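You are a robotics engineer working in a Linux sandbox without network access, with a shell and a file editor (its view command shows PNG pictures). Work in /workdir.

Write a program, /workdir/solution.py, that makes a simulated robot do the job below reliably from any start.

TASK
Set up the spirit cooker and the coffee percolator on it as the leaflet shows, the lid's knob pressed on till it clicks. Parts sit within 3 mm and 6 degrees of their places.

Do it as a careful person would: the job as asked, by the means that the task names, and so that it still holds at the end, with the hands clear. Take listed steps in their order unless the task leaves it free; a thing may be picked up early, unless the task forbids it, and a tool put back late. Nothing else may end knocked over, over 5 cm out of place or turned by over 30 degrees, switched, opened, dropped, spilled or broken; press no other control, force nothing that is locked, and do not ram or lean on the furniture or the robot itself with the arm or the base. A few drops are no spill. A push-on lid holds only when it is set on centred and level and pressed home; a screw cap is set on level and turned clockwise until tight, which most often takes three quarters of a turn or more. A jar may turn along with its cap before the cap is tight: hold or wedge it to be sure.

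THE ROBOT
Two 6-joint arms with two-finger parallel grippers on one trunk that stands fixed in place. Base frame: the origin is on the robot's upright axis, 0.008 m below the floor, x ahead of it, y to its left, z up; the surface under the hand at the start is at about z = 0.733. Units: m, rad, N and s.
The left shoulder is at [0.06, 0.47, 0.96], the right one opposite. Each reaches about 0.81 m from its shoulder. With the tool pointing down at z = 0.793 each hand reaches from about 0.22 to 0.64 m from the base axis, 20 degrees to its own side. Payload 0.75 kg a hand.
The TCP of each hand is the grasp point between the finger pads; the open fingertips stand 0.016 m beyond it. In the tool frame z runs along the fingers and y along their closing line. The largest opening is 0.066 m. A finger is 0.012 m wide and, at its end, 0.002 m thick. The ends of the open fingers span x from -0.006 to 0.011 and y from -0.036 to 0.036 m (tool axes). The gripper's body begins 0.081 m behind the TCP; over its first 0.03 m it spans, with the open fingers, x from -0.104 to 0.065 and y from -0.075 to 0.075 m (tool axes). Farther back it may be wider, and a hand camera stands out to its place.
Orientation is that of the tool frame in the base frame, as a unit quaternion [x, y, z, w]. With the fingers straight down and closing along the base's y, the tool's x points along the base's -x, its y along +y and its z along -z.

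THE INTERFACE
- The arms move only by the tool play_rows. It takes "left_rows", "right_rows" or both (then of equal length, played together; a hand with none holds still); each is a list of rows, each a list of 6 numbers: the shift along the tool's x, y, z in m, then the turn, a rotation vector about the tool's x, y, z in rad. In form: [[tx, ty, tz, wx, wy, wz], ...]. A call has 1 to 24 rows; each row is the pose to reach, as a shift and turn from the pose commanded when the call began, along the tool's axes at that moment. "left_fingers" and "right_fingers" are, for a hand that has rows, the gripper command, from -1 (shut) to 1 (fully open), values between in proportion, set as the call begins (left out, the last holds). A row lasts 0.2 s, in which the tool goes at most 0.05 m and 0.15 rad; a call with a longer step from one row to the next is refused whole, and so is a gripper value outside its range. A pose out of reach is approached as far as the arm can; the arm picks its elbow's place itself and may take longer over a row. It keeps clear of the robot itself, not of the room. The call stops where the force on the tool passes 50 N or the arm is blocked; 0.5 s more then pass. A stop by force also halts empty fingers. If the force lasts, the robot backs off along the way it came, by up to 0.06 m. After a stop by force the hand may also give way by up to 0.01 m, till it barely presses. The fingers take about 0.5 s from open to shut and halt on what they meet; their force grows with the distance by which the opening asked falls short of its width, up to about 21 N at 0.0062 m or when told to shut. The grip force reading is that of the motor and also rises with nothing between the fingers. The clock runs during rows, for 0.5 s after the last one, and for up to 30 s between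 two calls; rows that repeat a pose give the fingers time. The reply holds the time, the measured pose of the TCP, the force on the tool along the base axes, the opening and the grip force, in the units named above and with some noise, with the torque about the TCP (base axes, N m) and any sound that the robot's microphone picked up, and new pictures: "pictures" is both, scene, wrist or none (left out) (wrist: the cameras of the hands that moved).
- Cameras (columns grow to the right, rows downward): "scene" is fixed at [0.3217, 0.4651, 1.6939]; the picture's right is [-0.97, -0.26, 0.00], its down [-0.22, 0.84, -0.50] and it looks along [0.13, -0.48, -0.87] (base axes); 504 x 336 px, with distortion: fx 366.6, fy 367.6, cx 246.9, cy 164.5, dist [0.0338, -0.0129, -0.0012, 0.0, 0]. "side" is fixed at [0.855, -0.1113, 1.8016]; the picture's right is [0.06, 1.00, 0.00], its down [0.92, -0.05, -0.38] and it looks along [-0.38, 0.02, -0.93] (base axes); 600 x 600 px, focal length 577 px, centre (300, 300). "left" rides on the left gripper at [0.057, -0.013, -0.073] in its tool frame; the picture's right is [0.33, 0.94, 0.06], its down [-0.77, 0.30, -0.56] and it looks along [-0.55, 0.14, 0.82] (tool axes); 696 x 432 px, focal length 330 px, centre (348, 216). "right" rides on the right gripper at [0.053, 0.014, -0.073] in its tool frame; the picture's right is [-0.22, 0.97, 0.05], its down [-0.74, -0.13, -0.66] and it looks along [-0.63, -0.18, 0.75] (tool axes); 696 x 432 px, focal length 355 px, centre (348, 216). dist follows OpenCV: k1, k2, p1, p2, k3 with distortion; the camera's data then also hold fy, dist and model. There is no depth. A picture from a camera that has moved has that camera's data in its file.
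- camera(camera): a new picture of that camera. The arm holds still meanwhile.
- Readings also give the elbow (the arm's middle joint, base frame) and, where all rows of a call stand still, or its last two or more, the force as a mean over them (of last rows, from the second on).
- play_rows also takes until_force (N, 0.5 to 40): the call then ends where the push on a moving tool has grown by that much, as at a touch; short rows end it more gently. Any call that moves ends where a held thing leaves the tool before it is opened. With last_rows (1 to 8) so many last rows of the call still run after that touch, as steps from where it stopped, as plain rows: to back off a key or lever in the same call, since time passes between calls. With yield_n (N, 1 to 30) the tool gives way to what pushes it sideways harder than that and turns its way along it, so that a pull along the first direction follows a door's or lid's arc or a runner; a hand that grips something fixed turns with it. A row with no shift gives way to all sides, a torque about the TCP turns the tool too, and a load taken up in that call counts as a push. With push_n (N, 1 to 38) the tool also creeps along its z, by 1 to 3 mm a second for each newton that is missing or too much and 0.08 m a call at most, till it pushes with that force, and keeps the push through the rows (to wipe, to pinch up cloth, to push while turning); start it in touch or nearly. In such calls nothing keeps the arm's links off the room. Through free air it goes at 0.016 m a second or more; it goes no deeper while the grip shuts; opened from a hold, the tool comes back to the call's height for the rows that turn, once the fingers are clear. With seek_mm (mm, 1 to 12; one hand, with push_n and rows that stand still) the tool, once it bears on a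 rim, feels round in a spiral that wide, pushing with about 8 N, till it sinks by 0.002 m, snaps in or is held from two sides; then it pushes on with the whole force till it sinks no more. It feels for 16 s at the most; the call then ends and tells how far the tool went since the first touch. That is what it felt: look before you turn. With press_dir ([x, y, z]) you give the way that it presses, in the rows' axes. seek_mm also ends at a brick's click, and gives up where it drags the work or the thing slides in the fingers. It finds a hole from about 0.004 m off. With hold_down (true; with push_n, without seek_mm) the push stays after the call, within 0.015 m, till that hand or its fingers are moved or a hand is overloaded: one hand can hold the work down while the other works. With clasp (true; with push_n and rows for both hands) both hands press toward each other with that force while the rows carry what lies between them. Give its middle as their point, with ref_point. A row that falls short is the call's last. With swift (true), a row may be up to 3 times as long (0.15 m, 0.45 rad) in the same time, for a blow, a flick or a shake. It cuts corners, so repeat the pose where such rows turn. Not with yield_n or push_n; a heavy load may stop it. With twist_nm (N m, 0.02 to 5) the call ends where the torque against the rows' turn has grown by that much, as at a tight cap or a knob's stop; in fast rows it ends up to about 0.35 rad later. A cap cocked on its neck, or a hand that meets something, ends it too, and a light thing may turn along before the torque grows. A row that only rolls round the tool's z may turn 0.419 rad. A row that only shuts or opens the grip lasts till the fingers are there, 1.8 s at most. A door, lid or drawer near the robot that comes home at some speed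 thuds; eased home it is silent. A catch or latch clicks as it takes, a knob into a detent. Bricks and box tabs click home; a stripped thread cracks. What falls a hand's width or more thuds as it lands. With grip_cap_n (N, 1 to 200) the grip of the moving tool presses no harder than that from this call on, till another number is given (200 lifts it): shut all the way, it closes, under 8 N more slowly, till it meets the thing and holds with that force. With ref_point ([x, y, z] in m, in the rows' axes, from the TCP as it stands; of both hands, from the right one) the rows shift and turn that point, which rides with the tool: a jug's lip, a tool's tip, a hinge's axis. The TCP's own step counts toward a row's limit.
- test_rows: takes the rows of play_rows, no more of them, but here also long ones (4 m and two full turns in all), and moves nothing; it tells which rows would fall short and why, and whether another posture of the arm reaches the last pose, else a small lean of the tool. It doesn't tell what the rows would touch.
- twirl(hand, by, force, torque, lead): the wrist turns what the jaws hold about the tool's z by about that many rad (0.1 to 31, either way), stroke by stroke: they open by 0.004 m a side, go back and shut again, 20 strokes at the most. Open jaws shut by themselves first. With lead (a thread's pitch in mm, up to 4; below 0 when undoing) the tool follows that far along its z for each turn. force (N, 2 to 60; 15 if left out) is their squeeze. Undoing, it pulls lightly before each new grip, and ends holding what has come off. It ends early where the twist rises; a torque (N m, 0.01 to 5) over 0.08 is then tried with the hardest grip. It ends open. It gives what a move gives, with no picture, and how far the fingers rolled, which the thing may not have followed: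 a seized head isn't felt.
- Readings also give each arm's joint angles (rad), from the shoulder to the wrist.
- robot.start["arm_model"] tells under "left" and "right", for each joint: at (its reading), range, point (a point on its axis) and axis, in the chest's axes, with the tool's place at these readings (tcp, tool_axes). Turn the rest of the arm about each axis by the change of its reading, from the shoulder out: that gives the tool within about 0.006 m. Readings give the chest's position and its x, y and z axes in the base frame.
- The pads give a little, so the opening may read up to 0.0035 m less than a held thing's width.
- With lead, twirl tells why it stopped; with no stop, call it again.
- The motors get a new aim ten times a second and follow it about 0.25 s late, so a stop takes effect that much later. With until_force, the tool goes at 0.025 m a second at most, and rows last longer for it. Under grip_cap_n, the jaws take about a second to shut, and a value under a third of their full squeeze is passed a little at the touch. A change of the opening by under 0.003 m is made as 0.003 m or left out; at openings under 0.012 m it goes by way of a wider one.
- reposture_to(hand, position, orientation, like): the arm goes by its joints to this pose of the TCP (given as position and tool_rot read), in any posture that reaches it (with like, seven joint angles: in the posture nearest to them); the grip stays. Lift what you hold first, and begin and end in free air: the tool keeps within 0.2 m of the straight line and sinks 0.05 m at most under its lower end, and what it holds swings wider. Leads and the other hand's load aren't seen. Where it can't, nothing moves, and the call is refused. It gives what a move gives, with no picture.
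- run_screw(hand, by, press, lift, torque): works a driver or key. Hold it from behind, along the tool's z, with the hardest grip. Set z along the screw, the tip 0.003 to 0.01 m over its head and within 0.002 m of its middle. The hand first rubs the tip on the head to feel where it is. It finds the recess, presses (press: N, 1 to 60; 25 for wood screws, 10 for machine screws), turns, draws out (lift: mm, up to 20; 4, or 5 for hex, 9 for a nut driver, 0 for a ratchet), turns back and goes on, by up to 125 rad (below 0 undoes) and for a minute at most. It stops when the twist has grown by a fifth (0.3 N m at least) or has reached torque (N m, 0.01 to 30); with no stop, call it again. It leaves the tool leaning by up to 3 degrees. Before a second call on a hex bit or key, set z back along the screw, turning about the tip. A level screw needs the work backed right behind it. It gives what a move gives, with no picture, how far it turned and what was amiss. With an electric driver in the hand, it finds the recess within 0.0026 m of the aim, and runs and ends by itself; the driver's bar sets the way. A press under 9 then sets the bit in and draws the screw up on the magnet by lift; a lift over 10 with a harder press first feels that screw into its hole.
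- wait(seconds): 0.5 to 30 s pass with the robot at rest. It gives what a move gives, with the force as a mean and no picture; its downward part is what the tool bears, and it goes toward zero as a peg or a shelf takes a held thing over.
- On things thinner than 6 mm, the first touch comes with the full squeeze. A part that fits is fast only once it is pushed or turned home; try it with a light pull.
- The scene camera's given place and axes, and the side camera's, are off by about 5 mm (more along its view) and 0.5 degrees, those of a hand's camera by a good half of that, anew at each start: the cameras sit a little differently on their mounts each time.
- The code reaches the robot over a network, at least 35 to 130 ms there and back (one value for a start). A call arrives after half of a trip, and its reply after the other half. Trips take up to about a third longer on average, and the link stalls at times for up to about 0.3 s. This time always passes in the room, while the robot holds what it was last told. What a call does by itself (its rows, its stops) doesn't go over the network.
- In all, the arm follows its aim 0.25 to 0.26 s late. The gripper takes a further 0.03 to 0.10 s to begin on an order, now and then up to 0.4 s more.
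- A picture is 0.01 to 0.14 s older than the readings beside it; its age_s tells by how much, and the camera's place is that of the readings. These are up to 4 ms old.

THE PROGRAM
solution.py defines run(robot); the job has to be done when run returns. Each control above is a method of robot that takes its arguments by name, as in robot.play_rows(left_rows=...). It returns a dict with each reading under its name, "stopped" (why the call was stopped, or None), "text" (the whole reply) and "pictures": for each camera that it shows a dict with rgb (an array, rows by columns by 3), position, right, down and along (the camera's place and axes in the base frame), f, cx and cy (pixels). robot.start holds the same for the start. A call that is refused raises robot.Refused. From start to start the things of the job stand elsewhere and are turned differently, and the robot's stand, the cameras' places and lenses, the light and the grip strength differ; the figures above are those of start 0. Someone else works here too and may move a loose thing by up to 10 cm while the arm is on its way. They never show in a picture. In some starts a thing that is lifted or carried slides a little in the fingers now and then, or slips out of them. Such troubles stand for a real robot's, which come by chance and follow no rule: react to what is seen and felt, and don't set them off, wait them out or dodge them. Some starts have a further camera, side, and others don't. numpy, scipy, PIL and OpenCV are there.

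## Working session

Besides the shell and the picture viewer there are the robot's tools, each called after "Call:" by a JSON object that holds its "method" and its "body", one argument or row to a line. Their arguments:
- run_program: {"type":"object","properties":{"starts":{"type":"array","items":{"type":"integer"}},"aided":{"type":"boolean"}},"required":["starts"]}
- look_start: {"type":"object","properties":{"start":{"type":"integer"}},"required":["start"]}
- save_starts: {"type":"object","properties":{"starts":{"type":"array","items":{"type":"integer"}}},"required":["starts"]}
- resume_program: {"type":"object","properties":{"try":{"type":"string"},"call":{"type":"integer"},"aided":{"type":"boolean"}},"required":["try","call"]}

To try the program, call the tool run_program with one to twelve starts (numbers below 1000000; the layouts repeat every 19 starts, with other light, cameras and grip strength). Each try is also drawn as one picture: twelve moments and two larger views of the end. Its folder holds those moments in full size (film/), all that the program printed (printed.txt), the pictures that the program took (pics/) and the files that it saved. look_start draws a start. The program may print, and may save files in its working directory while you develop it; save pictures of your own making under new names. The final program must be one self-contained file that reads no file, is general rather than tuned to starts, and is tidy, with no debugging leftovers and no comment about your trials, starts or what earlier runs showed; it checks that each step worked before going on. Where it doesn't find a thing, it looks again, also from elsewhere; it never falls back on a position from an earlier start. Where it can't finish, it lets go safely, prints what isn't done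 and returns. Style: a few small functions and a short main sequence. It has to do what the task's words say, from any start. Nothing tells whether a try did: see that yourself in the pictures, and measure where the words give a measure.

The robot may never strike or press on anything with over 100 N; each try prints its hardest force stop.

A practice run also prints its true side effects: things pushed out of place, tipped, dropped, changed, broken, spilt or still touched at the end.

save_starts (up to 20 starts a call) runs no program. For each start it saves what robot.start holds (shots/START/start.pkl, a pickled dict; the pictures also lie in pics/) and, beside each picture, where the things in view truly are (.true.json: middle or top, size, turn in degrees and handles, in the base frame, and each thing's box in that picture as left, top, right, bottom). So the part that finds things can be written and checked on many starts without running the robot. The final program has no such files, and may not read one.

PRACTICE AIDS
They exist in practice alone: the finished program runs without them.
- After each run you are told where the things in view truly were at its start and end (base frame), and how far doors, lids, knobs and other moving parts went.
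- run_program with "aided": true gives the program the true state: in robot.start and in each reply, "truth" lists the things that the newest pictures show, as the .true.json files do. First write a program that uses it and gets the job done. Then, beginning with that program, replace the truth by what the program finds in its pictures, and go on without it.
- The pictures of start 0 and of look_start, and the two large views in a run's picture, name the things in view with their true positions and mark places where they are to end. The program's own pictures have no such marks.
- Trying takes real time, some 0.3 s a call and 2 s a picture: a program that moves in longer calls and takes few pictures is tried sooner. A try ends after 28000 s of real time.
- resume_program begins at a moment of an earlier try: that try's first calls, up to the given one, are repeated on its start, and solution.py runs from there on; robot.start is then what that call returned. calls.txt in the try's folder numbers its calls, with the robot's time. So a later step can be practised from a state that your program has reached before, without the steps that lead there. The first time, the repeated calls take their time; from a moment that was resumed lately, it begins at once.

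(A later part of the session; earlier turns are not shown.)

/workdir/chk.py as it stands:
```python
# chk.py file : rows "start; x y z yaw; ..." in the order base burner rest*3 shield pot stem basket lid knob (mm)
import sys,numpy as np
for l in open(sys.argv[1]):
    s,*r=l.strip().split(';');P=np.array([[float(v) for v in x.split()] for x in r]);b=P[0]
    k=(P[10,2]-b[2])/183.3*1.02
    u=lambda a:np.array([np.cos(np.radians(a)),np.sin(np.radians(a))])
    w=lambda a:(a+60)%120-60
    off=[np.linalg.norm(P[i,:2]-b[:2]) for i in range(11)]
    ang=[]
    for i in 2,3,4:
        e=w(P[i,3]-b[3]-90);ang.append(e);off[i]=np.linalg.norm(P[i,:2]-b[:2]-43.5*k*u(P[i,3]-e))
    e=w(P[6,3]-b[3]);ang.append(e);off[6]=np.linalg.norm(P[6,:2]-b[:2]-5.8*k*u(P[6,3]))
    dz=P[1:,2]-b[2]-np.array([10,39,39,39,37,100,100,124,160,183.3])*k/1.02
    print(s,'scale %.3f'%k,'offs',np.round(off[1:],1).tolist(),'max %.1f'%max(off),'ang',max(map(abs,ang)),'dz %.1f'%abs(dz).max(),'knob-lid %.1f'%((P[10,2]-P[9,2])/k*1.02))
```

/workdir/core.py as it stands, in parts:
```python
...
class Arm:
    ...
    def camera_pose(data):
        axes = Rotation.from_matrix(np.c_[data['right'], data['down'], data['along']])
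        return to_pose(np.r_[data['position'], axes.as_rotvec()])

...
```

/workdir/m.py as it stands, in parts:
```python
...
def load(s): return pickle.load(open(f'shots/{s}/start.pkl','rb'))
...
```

```bash
cd /workdir && python - <<'E'
import pickle,json,glob,numpy as np,cv2
tiles=[]
for s in list(range(40))+list(range(100,120)):
    st=pickle.load(open(f'shots/{s}/start.pkl','rb'))
    for f in glob.glob(f'shots/{s}/pics/*scene*.true.json'):
        T=json.load(open(f)); T=T if isinstance(T,list) else T.get('things',T)
        for t in T:
            if 'leaflet' in t['name']:
                b=[v for k,v in t.items() if 'box' in k][0]
                im=st['pictures']['scene']['rgb'][max(0,int(b[1])):int(b[3]),max(0,int(b[0])):int(b[2])]
                tiles.append((im.size,s,im))
print(len(tiles))
if not tiles:
    for s in list(range(0,40,5))+list(range(100,120,5)):
        im=pickle.load(open(f'shots/{s}/start.pkl','rb'))['pictures']['scene']['rgb'][:230,:230];tiles.append((1,s,im))
tiles=sorted(tiles,key=lambda t:-t[0])[:12]
out=[cv2.putText(cv2.resize(np.ascontiguousarray(im[...,::-1]),(460,460),interpolation=cv2.INTER_CUBIC),str(s),(5,25),0,.8,(0,255,255),2) for _,s,im in tiles]
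cv2.imwrite('v/leaf.png',np.vstack([np.hstack(out[i:i+4]) for i in (0,4,8)]))
E
```

```text
0
```

View /workdir/v/leaf.png

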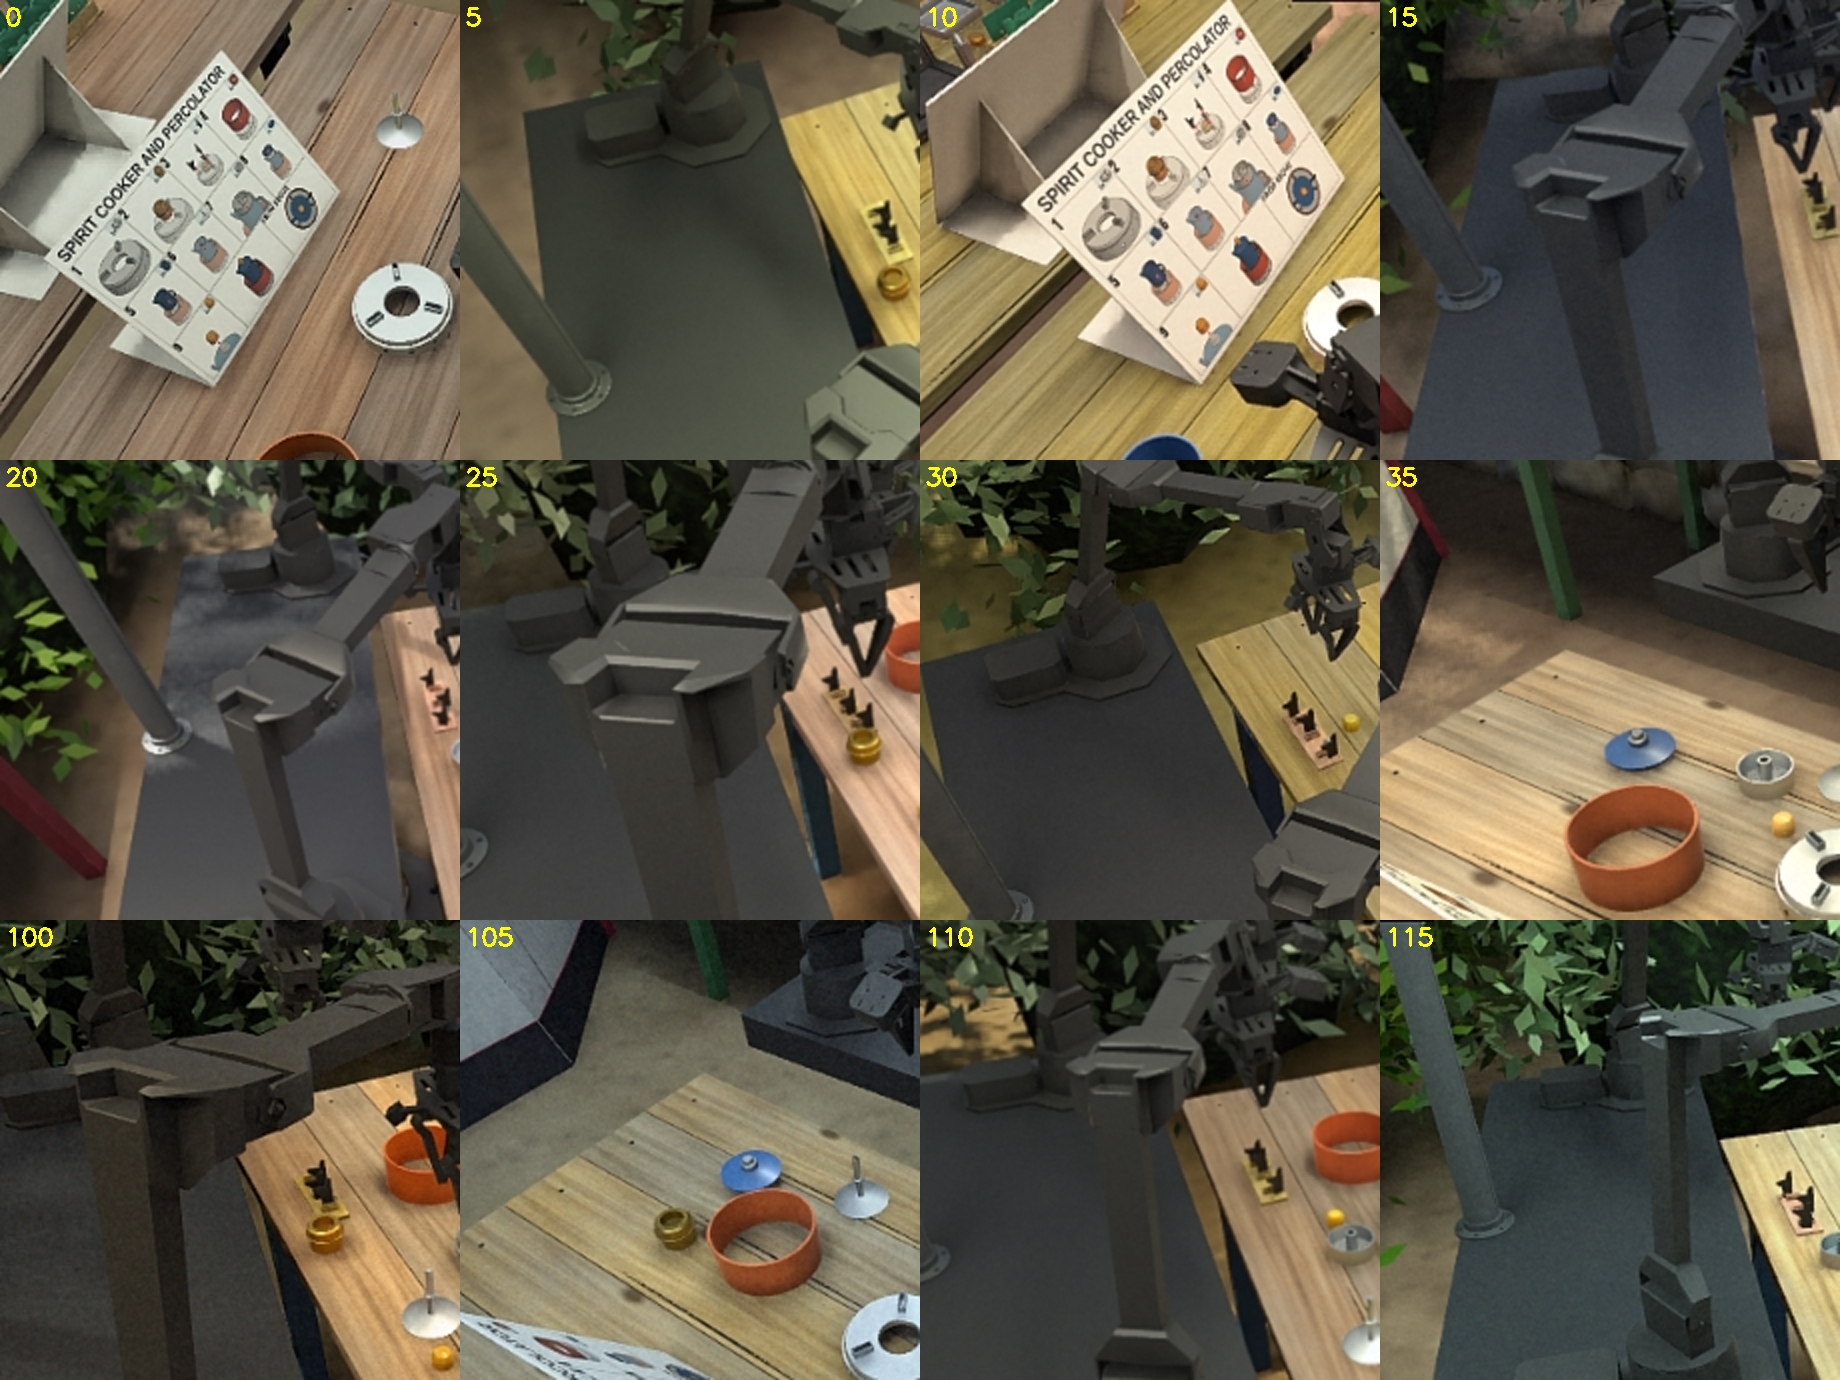

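```bash
cd /workdir && python - <<'E'
import pickle,numpy as np,cv2
tiles=[]
for s in list(range(40))+list(range(100,120)):
    p=pickle.load(open(f'shots/{s}/start.pkl','rb'))['pictures']['scene']
    d=np.array([.8,-.08,.87])-p['position'];z=d@p['along'];u=p['cx']+p['f']*(d@p['right'])/z;v=p['cy']+p['f']*(d@p['down'])/z
    H,W=p['rgb'].shape[:2]
    if min(u,W-u,v,H-v)<70:continue
    face=-d@np.array([-.85,0,.5])/np.linalg.norm(d)
    a,b=np.meshgrid(np.linspace(.33,-.33,440),np.linspace(.22,-.22,300))
    P=np.array([.8,-.08,.87])+a[...,None]*[0,1,0]+b[...,None]*[.5,0,.85]-p['position'];z=P@p['along']
    im=cv2.remap(p['rgb'],(p['cx']+p['f']*(P@p['right'])/z).astype('f4'),(p['cy']+p['f']*(P@p['down'])/z).astype('f4'),cv2.INTER_CUBIC)
    tiles.append((face,s,im))
print(len(tiles))
tiles=sorted(tiles,key=lambda t:-t[0])[:16]
out=[cv2.putText(np.ascontiguousarray(im[...,::-1]),str(s),(5,25),0,.8,(0,255,255),2) for _,s,im in tiles]
out+=[out[0]*0]*16
cv2.imwrite('v/leaf.png',np.vstack([np.hstack(out[i:i+4]) for i in (0,4,8,12)]))
E
```

```text
56
```

View /workdir/v/leaf.png

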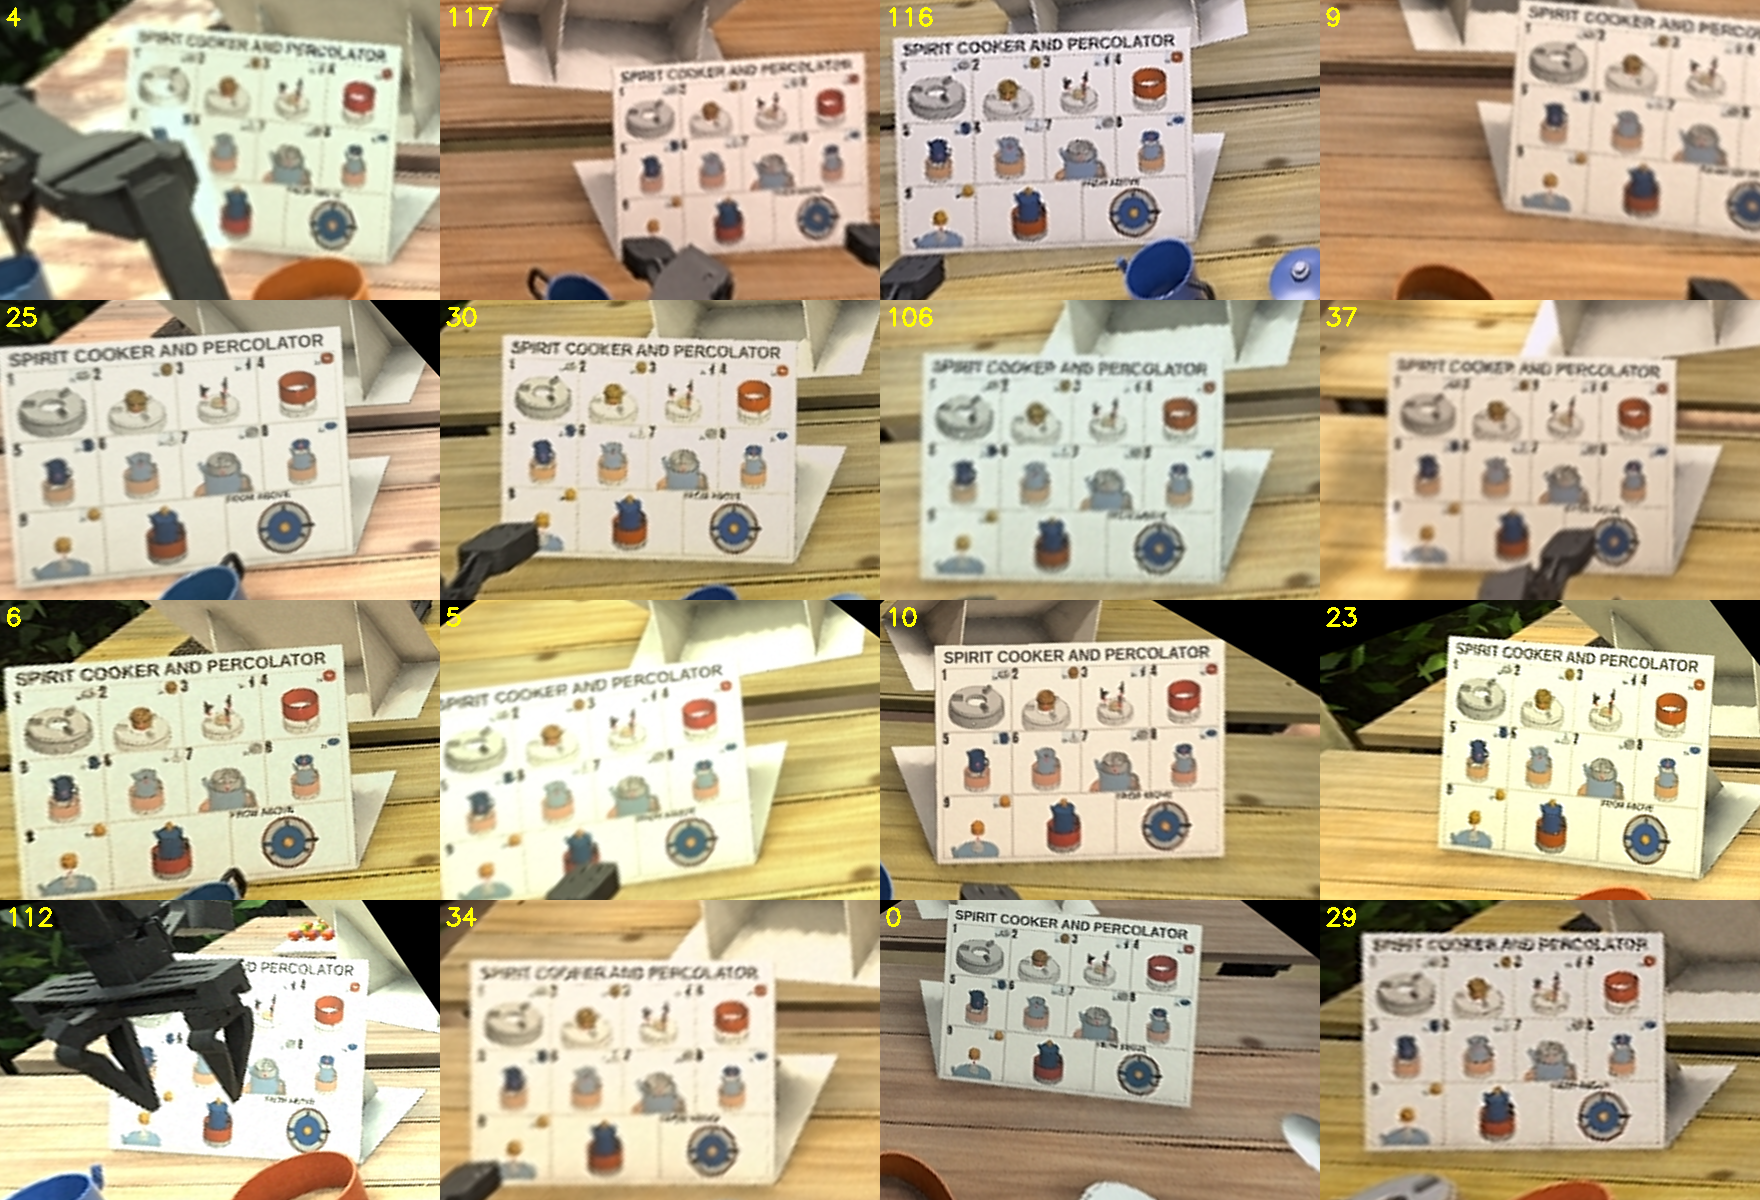

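Call:
{"method": "run_program", "body": {
  "starts": [90,91,92,93,94,95,97,4711,25013,318207,604459,987654]
}}

```text
start 90: the program ran to its end; ended at 743 s after 635 calls; force stops 0; side effects: none; picture: runs/030_start90/film.png
truly, at the start (base frame, m): spirit cooker base middle [0.546, -0.023, 0.75], turned 142.0 degrees; brass spirit burner middle [0.392, 0.148, 0.746], turned -174.0 degrees; pot rest middle [0.409, 0.354, 0.758], turned 6.0 degrees; pot rest middle [0.415, 0.305, 0.758], turned 2.0 degrees; pot rest middle [0.41, 0.264, 0.758], turned 7.0 degrees; orange wind shield middle [0.572, -0.229, 0.758], turned -115.0 degrees; blue percolator pot middle [0.366, -0.039, 0.773], turned -129.0 degrees; percolator stem middle [0.568, 0.224, 0.769], turned -36.0 degrees; percolator basket middle [0.581, -0.382, 0.744], turned -11.0 degrees; percolator lid middle [0.389, -0.185, 0.742], turned -104.0 degrees; amber lid knob middle [0.345, 0.088, 0.736], turned 7.0 degrees
truly, at the end (base frame, m): spirit cooker base middle [0.371, -0.037, 0.75], turned 90.0 degrees; brass spirit burner middle [0.371, -0.038, 0.76], turned 165.0 degrees; pot rest middle [0.394, 0.001, 0.789], turned 60.0 degrees; pot rest middle [0.327, -0.037, 0.789], turned 180.0 degrees; pot rest middle [0.393, -0.075, 0.789], turned -60.0 degrees; orange wind shield middle [0.371, -0.038, 0.787], turned -108.0 degrees; blue percolator pot middle [0.365, -0.041, 0.85], turned -150.0 degrees; percolator stem middle [0.37, -0.037, 0.85], turned -170.0 degrees; percolator basket middle [0.37, -0.037, 0.874], turned 51.0 degrees; percolator lid middle [0.37, -0.038, 0.91], turned -90.0 degrees; amber lid knob middle [0.37, -0.038, 0.933], turned 39.0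 degrees

start 91: the program ran to its end; ended at 898 s after 784 calls; force stops 0; side effects: none; picture: runs/030_start91/film.png
truly, at the start (base frame, m): spirit cooker base middle [0.547, -0.02, 0.754], turned -101.0 degrees; brass spirit burner middle [0.347, -0.535, 0.75], turned 107.0 degrees; pot rest middle [0.314, 0.231, 0.761], turned 0.0 degrees; pot rest middle [0.317, 0.203, 0.761], turned -7.0 degrees; pot rest middle [0.327, 0.127, 0.761], turned 16.0 degrees; orange wind shield middle [0.488, 0.183, 0.761], turned 73.0 degrees; blue percolator pot middle [0.566, -0.273, 0.777], turned -55.0 degrees; percolator stem middle [0.358, -0.276, 0.772], turned -143.0 degrees; percolator basket middle [0.399, -0.064, 0.748], turned -93.0 degrees; percolator lid middle [0.459, -0.539, 0.746], turned -157.0 degrees; amber lid knob middle [0.398, 0.017, 0.74], turned 96.0 degrees
truly, at the end (base frame, m): spirit cooker base middle [0.349, -0.005, 0.754], turned -102.0 degrees; brass spirit burner middle [0.35, -0.005, 0.763], turned 167.0 degrees; pot rest middle [0.32, -0.038, 0.792], turned -132.0 degrees; pot rest middle [0.392, -0.014, 0.792], turned -12.0 degrees; pot rest middle [0.336, 0.036, 0.792], turned 109.0 degrees; orange wind shield middle [0.349, -0.005, 0.79], turned 9.0 degrees; blue percolator pot middle [0.356, -0.004, 0.852], turned 18.0 degrees; percolator stem middle [0.349, -0.006, 0.852], turned -96.0 degrees; percolator basket middle [0.349, -0.006, 0.875], turned -129.0 degrees; percolator lid middle [0.35, -0.007, 0.911], turned -92.0 degrees; amber lid knob middle [0.35, -0.007, 0.933], turned -129.0 degrees
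the stem does not sit right

start 92: the program ran to its end; ended at 850 s after 709 calls; force stops 0; side effects: none; picture: runs/030_start92/film.png
truly, at the start (base frame, m): spirit cooker base middle [0.526, -0.016, 0.758], turned -82.0 degrees; brass spirit burner middle [0.418, 0.029, 0.754], turned -112.0 degrees; pot rest middle [0.34, 0.308, 0.765], turned 0.0 degrees; pot rest middle [0.365, 0.231, 0.765], turned 4.0 degrees; pot rest middle [0.35, 0.184, 0.765], turned 11.0 degrees; orange wind shield middle [0.61, -0.24, 0.765], turned -128.0 degrees; blue percolator pot middle [0.579, 0.244, 0.781], turned -7.0 degrees; percolator stem middle [0.356, -0.117, 0.776], turned -84.0 degrees; percolator basket middle [0.409, -0.212, 0.752], turned 98.0 degrees; percolator lid middle [0.444, -0.399, 0.75], turned 176.0 degrees; amber lid knob middle [0.473, -0.137, 0.744], turned 92.0 degrees
truly, at the end (base frame, m): spirit cooker base middle [0.362, 0.049, 0.758], turned -89.0 degrees; brass spirit burner middle [0.362, 0.049, 0.767], turned -149.0 degrees; pot rest middle [0.406, 0.05, 0.796], turned 1.0 degrees; pot rest middle [0.341, 0.011, 0.796], turned -119.0 degrees; pot rest middle [0.339, 0.087, 0.796], turned 121.0 degrees; orange wind shield middle [0.361, 0.049, 0.794], turned -95.0 degrees; blue percolator pot middle [0.363, 0.043, 0.856], turned -87.0 degrees; percolator stem middle [0.362, 0.048, 0.856], turned -109.0 degrees; percolator basket middle [0.362, 0.048, 0.879], turned -20.0 degrees; percolator lid middle [0.362, 0.048, 0.915], turned 73.0 degrees; amber lid knob middle [0.362, 0.048, 0.937], turned -92.0 degrees
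the pot does not sit right

start 93: the program ran to its end; ended at 808 s after 702 calls; force stops 0; side effects: none; picture: runs/030_start93/film.png
truly, at the start (base frame, m): spirit cooker base middle [0.368, -0.137, 0.754], turned -87.0 degrees; brass spirit burner middle [0.419, 0.116, 0.751], turned -74.0 degrees; pot rest middle [0.318, 0.161, 0.762], turned 14.0 degrees; pot rest middle [0.325, 0.14, 0.762], turned 12.0 degrees; pot rest middle [0.337, 0.098, 0.762], turned -1.0 degrees; orange wind shield middle [0.597, -0.29, 0.762], turned -74.0 degrees; blue percolator pot middle [0.541, -0.032, 0.777], turned 178.0 degrees; percolator stem middle [0.422, -0.256, 0.772], turned 109.0 degrees; percolator basket middle [0.523, -0.47, 0.749], turned 37.0 degrees; percolator lid middle [0.325, -0.479, 0.747], turned 167.0 degrees; amber lid knob middle [0.602, -0.165, 0.741], turned 157.0 degrees
truly, at the end (base frame, m): spirit cooker base middle [0.338, -0.05, 0.754], turned -29.0 degrees; brass spirit burner middle [0.338, -0.05, 0.764], turned -124.0 degrees; pot rest middle [0.297, -0.05, 0.791], turned -178.0 degrees; pot rest middle [0.358, -0.013, 0.791], turned 61.0 degrees; pot rest middle [0.36, -0.086, 0.791], turned -59.0 degrees; orange wind shield middle [0.337, -0.049, 0.79], turned -89.0 degrees; blue percolator pot middle [0.333, -0.052, 0.849], turned -150.0 degrees; percolator basket middle [0.338, -0.05, 0.871], turned -162.0 degrees; percolator lid middle [0.338, -0.049, 0.905], turned -126.0 degrees; amber lid knob middle [0.338, -0.049, 0.927], turned 28.0 degrees
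the pot is not where it was

start 94: the program ran to its end; ended at 978 s after 789 calls; force stops 0; side effects: none; picture: runs/030_start94/film.png
truly, at the start (base frame, m): spirit cooker base middle [0.494, -0.006, 0.759], turned -175.0 degrees; brass spirit burner middle [0.33, -0.04, 0.755], turned -81.0 degrees; pot rest middle [0.328, 0.242, 0.767], turned 3.0 degrees; pot rest middle [0.325, 0.221, 0.767], turned 4.0 degrees; pot rest middle [0.304, 0.143, 0.767], turned -20.0 degrees; orange wind shield middle [0.55, 0.198, 0.767], turned -69.0 degrees; blue percolator pot middle [0.564, -0.3, 0.782], turned 29.0 degrees; percolator stem middle [0.31, -0.15, 0.778], turned -164.0 degrees; percolator basket middle [0.3, -0.374, 0.753], turned 63.0 degrees; percolator lid middle [0.417, -0.472, 0.752], turned -28.0 degrees; amber lid knob middle [0.372, -0.256, 0.746], turned 116.0 degrees
truly, at the end (base frame, m): spirit cooker base middle [0.32, 0.005, 0.759], turned 168.0 degrees; brass spirit burner middle [0.32, 0.005, 0.769], turned -86.0 degrees; pot rest middle [0.288, 0.034, 0.798], turned 138.0 degrees; pot rest middle [0.362, 0.018, 0.798], turned 18.0 degrees; pot rest middle [0.311, -0.038, 0.798], turned -103.0 degrees; orange wind shield middle [0.32, 0.004, 0.796], turned -85.0 degrees; blue percolator pot middle [0.324, 0.01, 0.858], turned 49.0 degrees; percolator stem middle [0.319, 0.004, 0.857], turned -154.0 degrees; percolator basket middle [0.319, 0.004, 0.881], turned 135.0 degrees; percolator lid middle [0.32, 0.006, 0.917], turned 96.0 degrees; amber lid knob middle [0.32, 0.006, 0.939], turned 124.0 degrees
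the burner is not where it was

start 95: the program ran to its end; ended at 985 s after 830 calls; force stops 0; side effects: none; picture: runs/030_start95/film.png
truly, at the start (base frame, m): spirit cooker base middle [0.6, -0.064, 0.759], turned -32.0 degrees; brass spirit burner middle [0.416, 0.038, 0.755], turned -22.0 degrees; pot rest middle [0.423, 0.244, 0.766], turned 9.0 degrees; pot rest middle [0.414, 0.199, 0.766], turned -1.0 degrees; pot rest middle [0.417, 0.148, 0.766], turned -7.0 degrees; orange wind shield middle [0.621, 0.243, 0.766], turned -41.0 degrees; blue percolator pot middle [0.458, -0.283, 0.782], turned 153.0 degrees; percolator stem middle [0.728, -0.421, 0.778], turned 7.0 degrees; percolator basket middle [0.388, -0.44, 0.753], turned 11.0 degrees; percolator lid middle [0.517, -0.441, 0.751], turned -142.0 degrees; amber lid knob middle [0.418, -0.087, 0.745], turned -93.0 degrees
truly, at the end (base frame, m): spirit cooker base middle [0.421, 0.007, 0.759], turned -11.0 degrees; brass spirit burner middle [0.422, 0.008, 0.768], turned 14.0 degrees; pot rest middle [0.379, -0.007, 0.798], turned -160.0 degrees; pot rest middle [0.429, 0.052, 0.798], turned 79.0 degrees; orange wind shield middle [0.421, 0.007, 0.796], turned -82.0 degrees; blue percolator pot middle [0.419, 0.013, 0.859], turned 110.0 degrees; percolator stem middle [0.422, 0.007, 0.859], turned 70.0 degrees; percolator basket middle [0.421, 0.007, 0.883], turned 117.0 degrees; percolator lid middle [0.422, 0.007, 0.919], turned 51.0 degrees; amber lid knob middle [0.422, 0.007, 0.942], turned 151.0 degrees
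the base is not where it was

start 97: the program ran to its end; ended at 779 s after 682 calls; force stops 0; side effects: none; picture: runs/030_start97/film.png
truly, at the start (base frame, m): spirit cooker base middle [0.534, -0.02, 0.744], turned -159.0 degrees; brass spirit burner middle [0.435, 0.434, 0.74], turned -101.0 degrees; pot rest middle [0.32, 0.31, 0.751], turned 12.0 degrees; pot rest middle [0.331, 0.283, 0.751], turned 6.0 degrees; pot rest middle [0.322, 0.262, 0.751], turned 6.0 degrees; orange wind shield middle [0.51, 0.247, 0.751], turned -61.0 degrees; blue percolator pot middle [0.64, -0.208, 0.766], turned -105.0 degrees; percolator stem middle [0.485, -0.244, 0.762], turned -134.0 degrees; percolator basket middle [0.353, -0.041, 0.738], turned -127.0 degrees; percolator lid middle [0.683, -0.381, 0.737], turned 48.0 degrees; amber lid knob middle [0.364, 0.14, 0.73], turned 101.0 degrees
truly, at the end (base frame, m): spirit cooker base middle [0.359, 0.004, 0.744], turned -179.0 degrees; brass spirit burner middle [0.359, 0.003, 0.753], turned -118.0 degrees; pot rest middle [0.395, 0.025, 0.781], turned 31.0 degrees; pot rest middle [0.322, 0.024, 0.781], turned 151.0 degrees; pot rest middle [0.36, -0.038, 0.781], turned -89.0 degrees; orange wind shield middle [0.359, 0.005, 0.779], turned -41.0 degrees; blue percolator pot middle [0.362, -0.001, 0.839], turned -59.0 degrees; percolator basket middle [0.359, 0.003, 0.862], turned -100.0 degrees; percolator lid middle [0.36, 0.004, 0.896], turned 136.0 degrees; amber lid knob middle [0.36, 0.004, 0.918], turned -141.0 degrees

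start 4711: the program ran to its end; ended at 921 s after 786 calls; force stops 0; side effects: none; picture: runs/030_start4711/film.png
truly, at the start (base frame, m): spirit cooker base middle [0.494, -0.006, 0.759], turned -175.0 degrees; brass spirit burner middle [0.33, -0.04, 0.755], turned -81.0 degrees; pot rest middle [0.328, 0.242, 0.767], turned 3.0 degrees; pot rest middle [0.325, 0.222, 0.767], turned 4.0 degrees; pot rest middle [0.304, 0.143, 0.767], turned -20.0 degrees; orange wind shield middle [0.55, 0.198, 0.767], turned -69.0 degrees; blue percolator pot middle [0.564, -0.3, 0.782], turned 29.0 degrees; percolator stem middle [0.311, -0.15, 0.778], turned -164.0 degrees; percolator basket middle [0.3, -0.374, 0.753], turned 63.0 degrees; percolator lid middle [0.417, -0.472, 0.752], turned -28.0 degrees; amber lid knob middle [0.372, -0.256, 0.746], turned 116.0 degrees
truly, at the end (base frame, m): spirit cooker base middle [0.331, -0.007, 0.759], turned 179.0 degrees; brass spirit burner middle [0.331, -0.007, 0.769], turned -115.0 degrees; pot rest middle [0.294, 0.016, 0.798], turned 150.0 degrees; pot rest middle [0.369, 0.015, 0.798], turned 29.0 degrees; pot rest middle [0.33, -0.051, 0.798], turned -91.0 degrees; orange wind shield middle [0.331, -0.006, 0.796], turned -67.0 degrees; blue percolator pot middle [0.334, -0.001, 0.858], turned 62.0 degrees; percolator stem middle [0.331, -0.006, 0.857], turned 87.0 degrees; percolator basket middle [0.332, -0.006, 0.881], turned 64.0 degrees; percolator lid middle [0.331, -0.007, 0.917], turned 16.0 degrees; amber lid knob middle [0.331, -0.007, 0.939], turned 125.0 degrees

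start 25013: the program ran to its end; ended at 799 s after 674 calls; force stops 0; side effects: none; picture: runs/030_start25013/film.png
truly, at the start (base frame, m): spirit cooker base middle [0.532, -0.119, 0.745], turned -94.0 degrees; brass spirit burner middle [0.388, -0.05, 0.741], turned 29.0 degrees; pot rest middle [0.424, 0.163, 0.753], turned 5.0 degrees; pot rest middle [0.413, 0.124, 0.753], turned 0.0 degrees; pot rest middle [0.423, 0.067, 0.753], turned -7.0 degrees; orange wind shield middle [0.597, 0.129, 0.753], turned 64.0 degrees; blue percolator pot middle [0.577, -0.374, 0.769], turned 108.0 degrees; percolator stem middle [0.405, -0.315, 0.765], turned -18.0 degrees; percolator basket middle [0.382, -0.461, 0.739], turned -58.0 degrees; percolator lid middle [0.534, -0.642, 0.737], turned 152.0 degrees; amber lid knob middle [0.369, -0.218, 0.731], turned -106.0 degrees
truly, at the end (base frame, m): spirit cooker base middle [0.404, -0.07, 0.745], turned -148.0 degrees; brass spirit burner middle [0.404, -0.07, 0.755], turned -24.0 degrees; pot rest middle [0.425, -0.029, 0.785], turned 62.0 degrees; pot rest middle [0.359, -0.072, 0.785], turned -178.0 degrees; pot rest middle [0.429, -0.108, 0.785], turned -58.0 degrees; orange wind shield middle [0.404, -0.069, 0.783], turned 57.0 degrees; blue percolator pot middle [0.405, -0.063, 0.847], turned 93.0 degrees; percolator stem middle [0.404, -0.071, 0.847], turned -3.0 degrees; percolator basket middle [0.404, -0.07, 0.872], turned -20.0 degrees; percolator lid middle [0.404, -0.069, 0.908], turned -142.0 degrees; amber lid knob middle [0.404, -0.069, 0.932], turned -35.0 degrees

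start 318207: the program ran to its end; ended at 727 s after 638 calls; force stops 0; side effects: none; picture: runs/030_start318207/film.png
truly, at the start (base frame, m): spirit cooker base middle [0.546, -0.023, 0.75], turned 142.0 degrees; brass spirit burner middle [0.392, 0.148, 0.746], turned -174.0 degrees; pot rest middle [0.409, 0.354, 0.758], turned 6.0 degrees; pot rest middle [0.415, 0.305, 0.758], turned 2.0 degrees; pot rest middle [0.41, 0.264, 0.758], turned 7.0 degrees; orange wind shield middle [0.572, -0.229, 0.758], turned -115.0 degrees; blue percolator pot middle [0.366, -0.039, 0.773], turned -129.0 degrees; percolator stem middle [0.568, 0.224, 0.769], turned -36.0 degrees; percolator basket middle [0.581, -0.382, 0.744], turned -11.0 degrees; percolator lid middle [0.389, -0.185, 0.742], turned -104.0 degrees; amber lid knob middle [0.345, 0.088, 0.736], turned 7.0 degrees
truly, at the end (base frame, m): spirit cooker base middle [0.369, -0.037, 0.75], turned 92.0 degrees; brass spirit burner middle [0.369, -0.038, 0.76], turned 165.0 degrees; pot rest middle [0.389, 0.002, 0.789], turned 62.0 degrees; pot rest middle [0.324, -0.039, 0.789], turned -178.0 degrees; pot rest middle [0.393, -0.075, 0.789], turned -58.0 degrees; orange wind shield middle [0.368, -0.038, 0.787], turned -105.0 degrees; blue percolator pot middle [0.364, -0.041, 0.85], turned -147.0 degrees; percolator stem middle [0.368, -0.037, 0.85], turned -30.0 degrees; percolator basket middle [0.369, -0.037, 0.874], turned -22.0 degrees; percolator lid middle [0.369, -0.037, 0.91], turned -101.0 degrees; amber lid knob middle [0.369, -0.037, 0.933], turned 45.0 degrees

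start 604459: the program ran to its end; ended at 907 s after 825 calls; force stops 0; side effects: none; picture: runs/030_start604459/film.png
truly, at the start (base frame, m): spirit cooker base middle [0.562, 0.019, 0.756], turned 1.0 degrees; brass spirit burner middle [0.425, 0.037, 0.752], turned 62.0 degrees; pot rest middle [0.405, 0.363, 0.763], turned 6.0 degrees; pot rest middle [0.387, 0.325, 0.763], turned -15.0 degrees; pot rest middle [0.386, 0.243, 0.763], turned 1.0 degrees; orange wind shield middle [0.667, 0.246, 0.763], turned -147.0 degrees; blue percolator pot middle [0.521, -0.18, 0.779], turned 4.0 degrees; percolator stem middle [0.386, -0.163, 0.775], turned -164.0 degrees; percolator basket middle [0.314, -0.345, 0.75], turned 17.0 degrees; percolator lid middle [0.448, -0.33, 0.748], turned -84.0 degrees; amber lid knob middle [0.425, -0.055, 0.742], turned 16.0 degrees
truly, at the end (base frame, m): spirit cooker base middle [0.376, -0.012, 0.756], turned -16.0 degrees; brass spirit burner middle [0.376, -0.012, 0.765], turned 58.0 degrees; pot rest middle [0.333, -0.023, 0.795], turned -165.0 degrees; pot rest middle [0.388, 0.031, 0.795], turned 74.0 degrees; pot rest middle [0.407, -0.043, 0.795], turned -46.0 degrees; orange wind shield middle [0.376, -0.013, 0.793], turned -147.0 degrees; blue percolator pot middle [0.382, -0.013, 0.855], turned -15.0 degrees; percolator stem middle [0.375, -0.011, 0.855], turned -150.0 degrees; percolator basket middle [0.376, -0.011, 0.879], turned -77.0 degrees; percolator lid middle [0.376, -0.01, 0.915], turned -41.0 degrees; amber lid knob middle [0.376, -0.01, 0.938], turned -132.0 degrees

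start 987654: the program ran to its end; ended at 875 s after 744 calls; force stops 0; side effects: none; picture: runs/030_start987654/film.png
truly, at the start (base frame, m): spirit cooker base middle [0.547, -0.02, 0.754], turned -101.0 degrees; brass spirit burner middle [0.347, -0.535, 0.75], turned 107.0 degrees; pot rest middle [0.314, 0.231, 0.761], turned 0.0 degrees; pot rest middle [0.317, 0.203, 0.761], turned -7.0 degrees; pot rest middle [0.327, 0.127, 0.761], turned 16.0 degrees; orange wind shield middle [0.488, 0.183, 0.761], turned 73.0 degrees; blue percolator pot middle [0.566, -0.273, 0.777], turned -55.0 degrees; percolator stem middle [0.358, -0.276, 0.772], turned -143.0 degrees; percolator basket middle [0.399, -0.064, 0.748], turned -93.0 degrees; percolator lid middle [0.459, -0.539, 0.746], turned -157.0 degrees; amber lid knob middle [0.398, 0.017, 0.74], turned 96.0 degrees
truly, at the end (base frame, m): spirit cooker base middle [0.354, -0.036, 0.754], turned -147.0 degrees; brass spirit burner middle [0.353, -0.035, 0.763], turned -103.0 degrees; pot rest middle [0.31, -0.038, 0.792], turned -177.0 degrees; pot rest middle [0.373, 0.003, 0.792], turned 64.0 degrees; pot rest middle [0.378, -0.072, 0.792], turned -57.0 degrees; orange wind shield middle [0.353, -0.035, 0.79], turned -30.0 degrees; blue percolator pot middle [0.359, -0.038, 0.852], turned -27.0 degrees; percolator stem middle [0.354, -0.036, 0.852], turned -68.0 degrees; percolator basket middle [0.354, -0.036, 0.875], turned -125.0 degrees; percolator lid middle [0.353, -0.035, 0.911], turned -54.0 degrees; amber lid knob middle [0.353, -0.035, 0.933], turned 70.0 degrees
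the right arm was stopped: stopped in row 4 (right hand): the held thing left the tool; the commanded pose is now the measured one
the knob is not where it was
```

```bash
cd /workdir && cat > e030.txt <<'E'
90;371 -37 750 90;371 -38 760 0;394 1 789 60;327 -37 789 180;393 -75 789 -60;371 -38 787 0;365 -41 850 -150;370 -37 850 0;370 -37 874 0;370 -38 910 0;370 -38 933 0
91;349 -5 754 -102;350 -5 763 0;320 -38 792 -132;392 -14 792 -12;336 36 792 109;349 -5 790 0;356 -4 852 18;349 -6 852 0;349 -6 875 0;350 -7 911 0;350 -7 933 0
92;362 49 758 -89;362 49 767 0;406 50 796 1;341 11 796 -119;339 87 796 121;361 49 794 0;363 43 856 -87;362 48 856 0;362 48 879 0;362 48 915 0;362 48 937 0
93;338 -50 754 -29;338 -50 764 0;297 -50 791 -178;358 -13 791 61;360 -86 791 -59;337 -49 790 0;333 -52 849 -150;nan nan nan 0;338 -50 871 0;338 -49 905 0;338 -49 927 0
94;320 5 759 168;320 5 769 0;288 34 798 138;362 18 798 18;311 -38 798 -103;320 4 796 0;324 10 858 49;319 4 857 0;319 4 881 0;320 6 917 0;320 6 939 0
95;421 7 759 -11;422 8 768 0;379 -7 798 -160;429 52 798 79;nan nan nan -41;421 7 796 0;419 13 859 110;422 7 859 0;421 7 883 0;422 7 919 0;422 7 942 0
97;359 4 744 -179;359 3 753 0;395 25 781 31;322 24 781 151;360 -38 781 -89;359 5 779 0;362 -1 839 -59;nan nan nan 0;359 3 862 0;360 4 896 0;360 4 918 0
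4711;331 -7 759 179;331 -7 769 0;294 16 798 150;369 15 798 29;330 -51 798 -91;331 -6 796 0;334 -1 858 62;331 -6 857 0;332 -6 881 0;331 -7 917 0;331 -7 939 0
25013;404 -70 745 -148;404 -70 755 0;425 -29 785 62;359 -72 785 -178;429 -108 785 -58;404 -69 783 0;405 -63 847 93;404 -71 847 0;404 -70 872 0;404 -69 908 0;404 -69 932 0
318207;369 -37 750 92;369 -38 760 0;389 2 789 62;324 -39 789 -178;393 -75 789 -58;368 -38 787 0;364 -41 850 -147;368 -37 850 0;369 -37 874 0;369 -37 910 0;369 -37 933 0
604459;376 -12 756 -16;376 -12 765 0;333 -23 795 -165;388 31 795 74;407 -43 795 -46;376 -13 793 0;382 -13 855 -15;375 -11 855 0;376 -11 879 0;376 -10 915 0;376 -10 938 0
987654;354 -36 754 -147;353 -35 763 0;310 -38 792 -177;373 3 792 64;378 -72 792 -57;353 -35 790 0;359 -38 852 -27;354 -36 852 0;354 -36 875 0;353 -35 911 0;353 -35 933 0
E
sed -i 's/%max(off)/%np.nanmax(off)/; s/%abs(dz).max()/%np.nanmax(abs(dz))/' chk.py; python chk.py e030.txt; for s in 93 95 97; do ls runs/030_start$s/pics | grep png | tail -3 | tr '\n' ' '; ls runs/030_start$s/pics | grep -c png; done
```

```text
90 scale 1.018 offs [1.0, 0.9, 0.3, 0.4, 1.0, 1.4, 1.0, 1.0, 1.4, 1.4] max 1.4 ang 0.0 dz 0.3 knob-lid 23.0
91 scale 0.996 offs [1.0, 0.8, 0.6, 0.4, 0.0, 1.7, 1.0, 1.0, 2.2, 2.2] max 2.2 ang 1.0 dz 0.8 knob-lid 22.5
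92 scale 0.996 offs [0.0, 0.7, 0.1, 1.1, 1.0, 0.7, 1.0, 1.0, 1.0, 1.0] max 1.1 ang 2.0 dz 0.8 knob-lid 22.5
93 scale 0.963 offs [0.0, 1.1, 0.5, 0.4, 1.4, 0.8, nan, 0.0, 1.0, 1.0] max 1.4 ang 1.0 dz 1.1 knob-lid 23.3
94 scale 1.002 offs [0.0, 0.4, 0.7, 0.4, 1.0, 0.6, 1.4, 1.4, 1.0, 1.0] max 1.4 ang 1.0 dz 0.9 knob-lid 22.4
95 scale 1.018 offs [1.4, 0.4, 1.6, nan, 0.0, 0.5, 1.0, 0.0, 1.0, 1.0] max 1.6 ang 1.0 dz 1.0 knob-lid 23.0
97 scale 0.968 offs [1.0, 0.7, 0.4, 0.3, 1.0, 0.2, nan, 1.0, 1.0, 1.0] max 1.0 ang 0.0 dz 0.5 knob-lid 23.2
4711 scale 1.002 offs [0.0, 0.7, 0.9, 0.5, 1.0, 0.9, 1.0, 1.4, 0.0, 0.0] max 1.4 ang 3.0 dz 0.9 knob-lid 22.4
25013 scale 1.041 offs [0.0, 1.1, 0.5, 1.1, 1.0, 1.6, 1.0, 0.0, 1.0, 1.0] max 1.6 ang 1.0 dz 0.5 knob-lid 23.5
318207 scale 1.018 offs [1.0, 0.8, 0.9, 0.7, 1.4, 0.8, 1.0, 0.0, 0.0, 0.0] max 1.4 ang 1.0 dz 0.3 knob-lid 23.0
604459 scale 1.013 offs [0.0, 0.4, 0.7, 0.8, 1.0, 0.6, 1.4, 1.0, 2.0, 2.0] max 2.0 ang 1.0 dz 0.9 knob-lid 23.2
987654 scale 0.996 offs [1.4, 0.8, 0.8, 0.5, 1.4, 0.6, 0.0, 0.0, 1.4, 1.4] max 1.4 ang 1.0 dz 0.8 knob-lid 22.5
721_right.png 744_left.png 747_right.png 107
849_left.png 880_left.png 883_right.png 116
711_right.png 724_left.png 728_right.png 103
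```

```bash
cd /workdir && python - <<'E'
import glob,cv2,numpy as np
def P(s):return sorted(glob.glob(f'runs/030_start{s}/pics/*.png'),key=lambda f:int(f.split('/')[-1].split('_')[0]))
sel=[(95,-1),(95,-2),(95,-58),(93,-25),(93,-33),(93,-1),(97,-24),(97,-33),(97,-1)]
out=[cv2.putText(cv2.resize(cv2.imread(P(s)[i]),(580,360)),f'{s} '+P(s)[i].split('/')[-1],(5,22),0,.7,(0,255,255),2) for s,i in sel]
cv2.imwrite('v/hid.png',np.vstack([np.hstack(out[i:i+3]) for i in (0,3,6)]))
E
```

```text
(no output)
```

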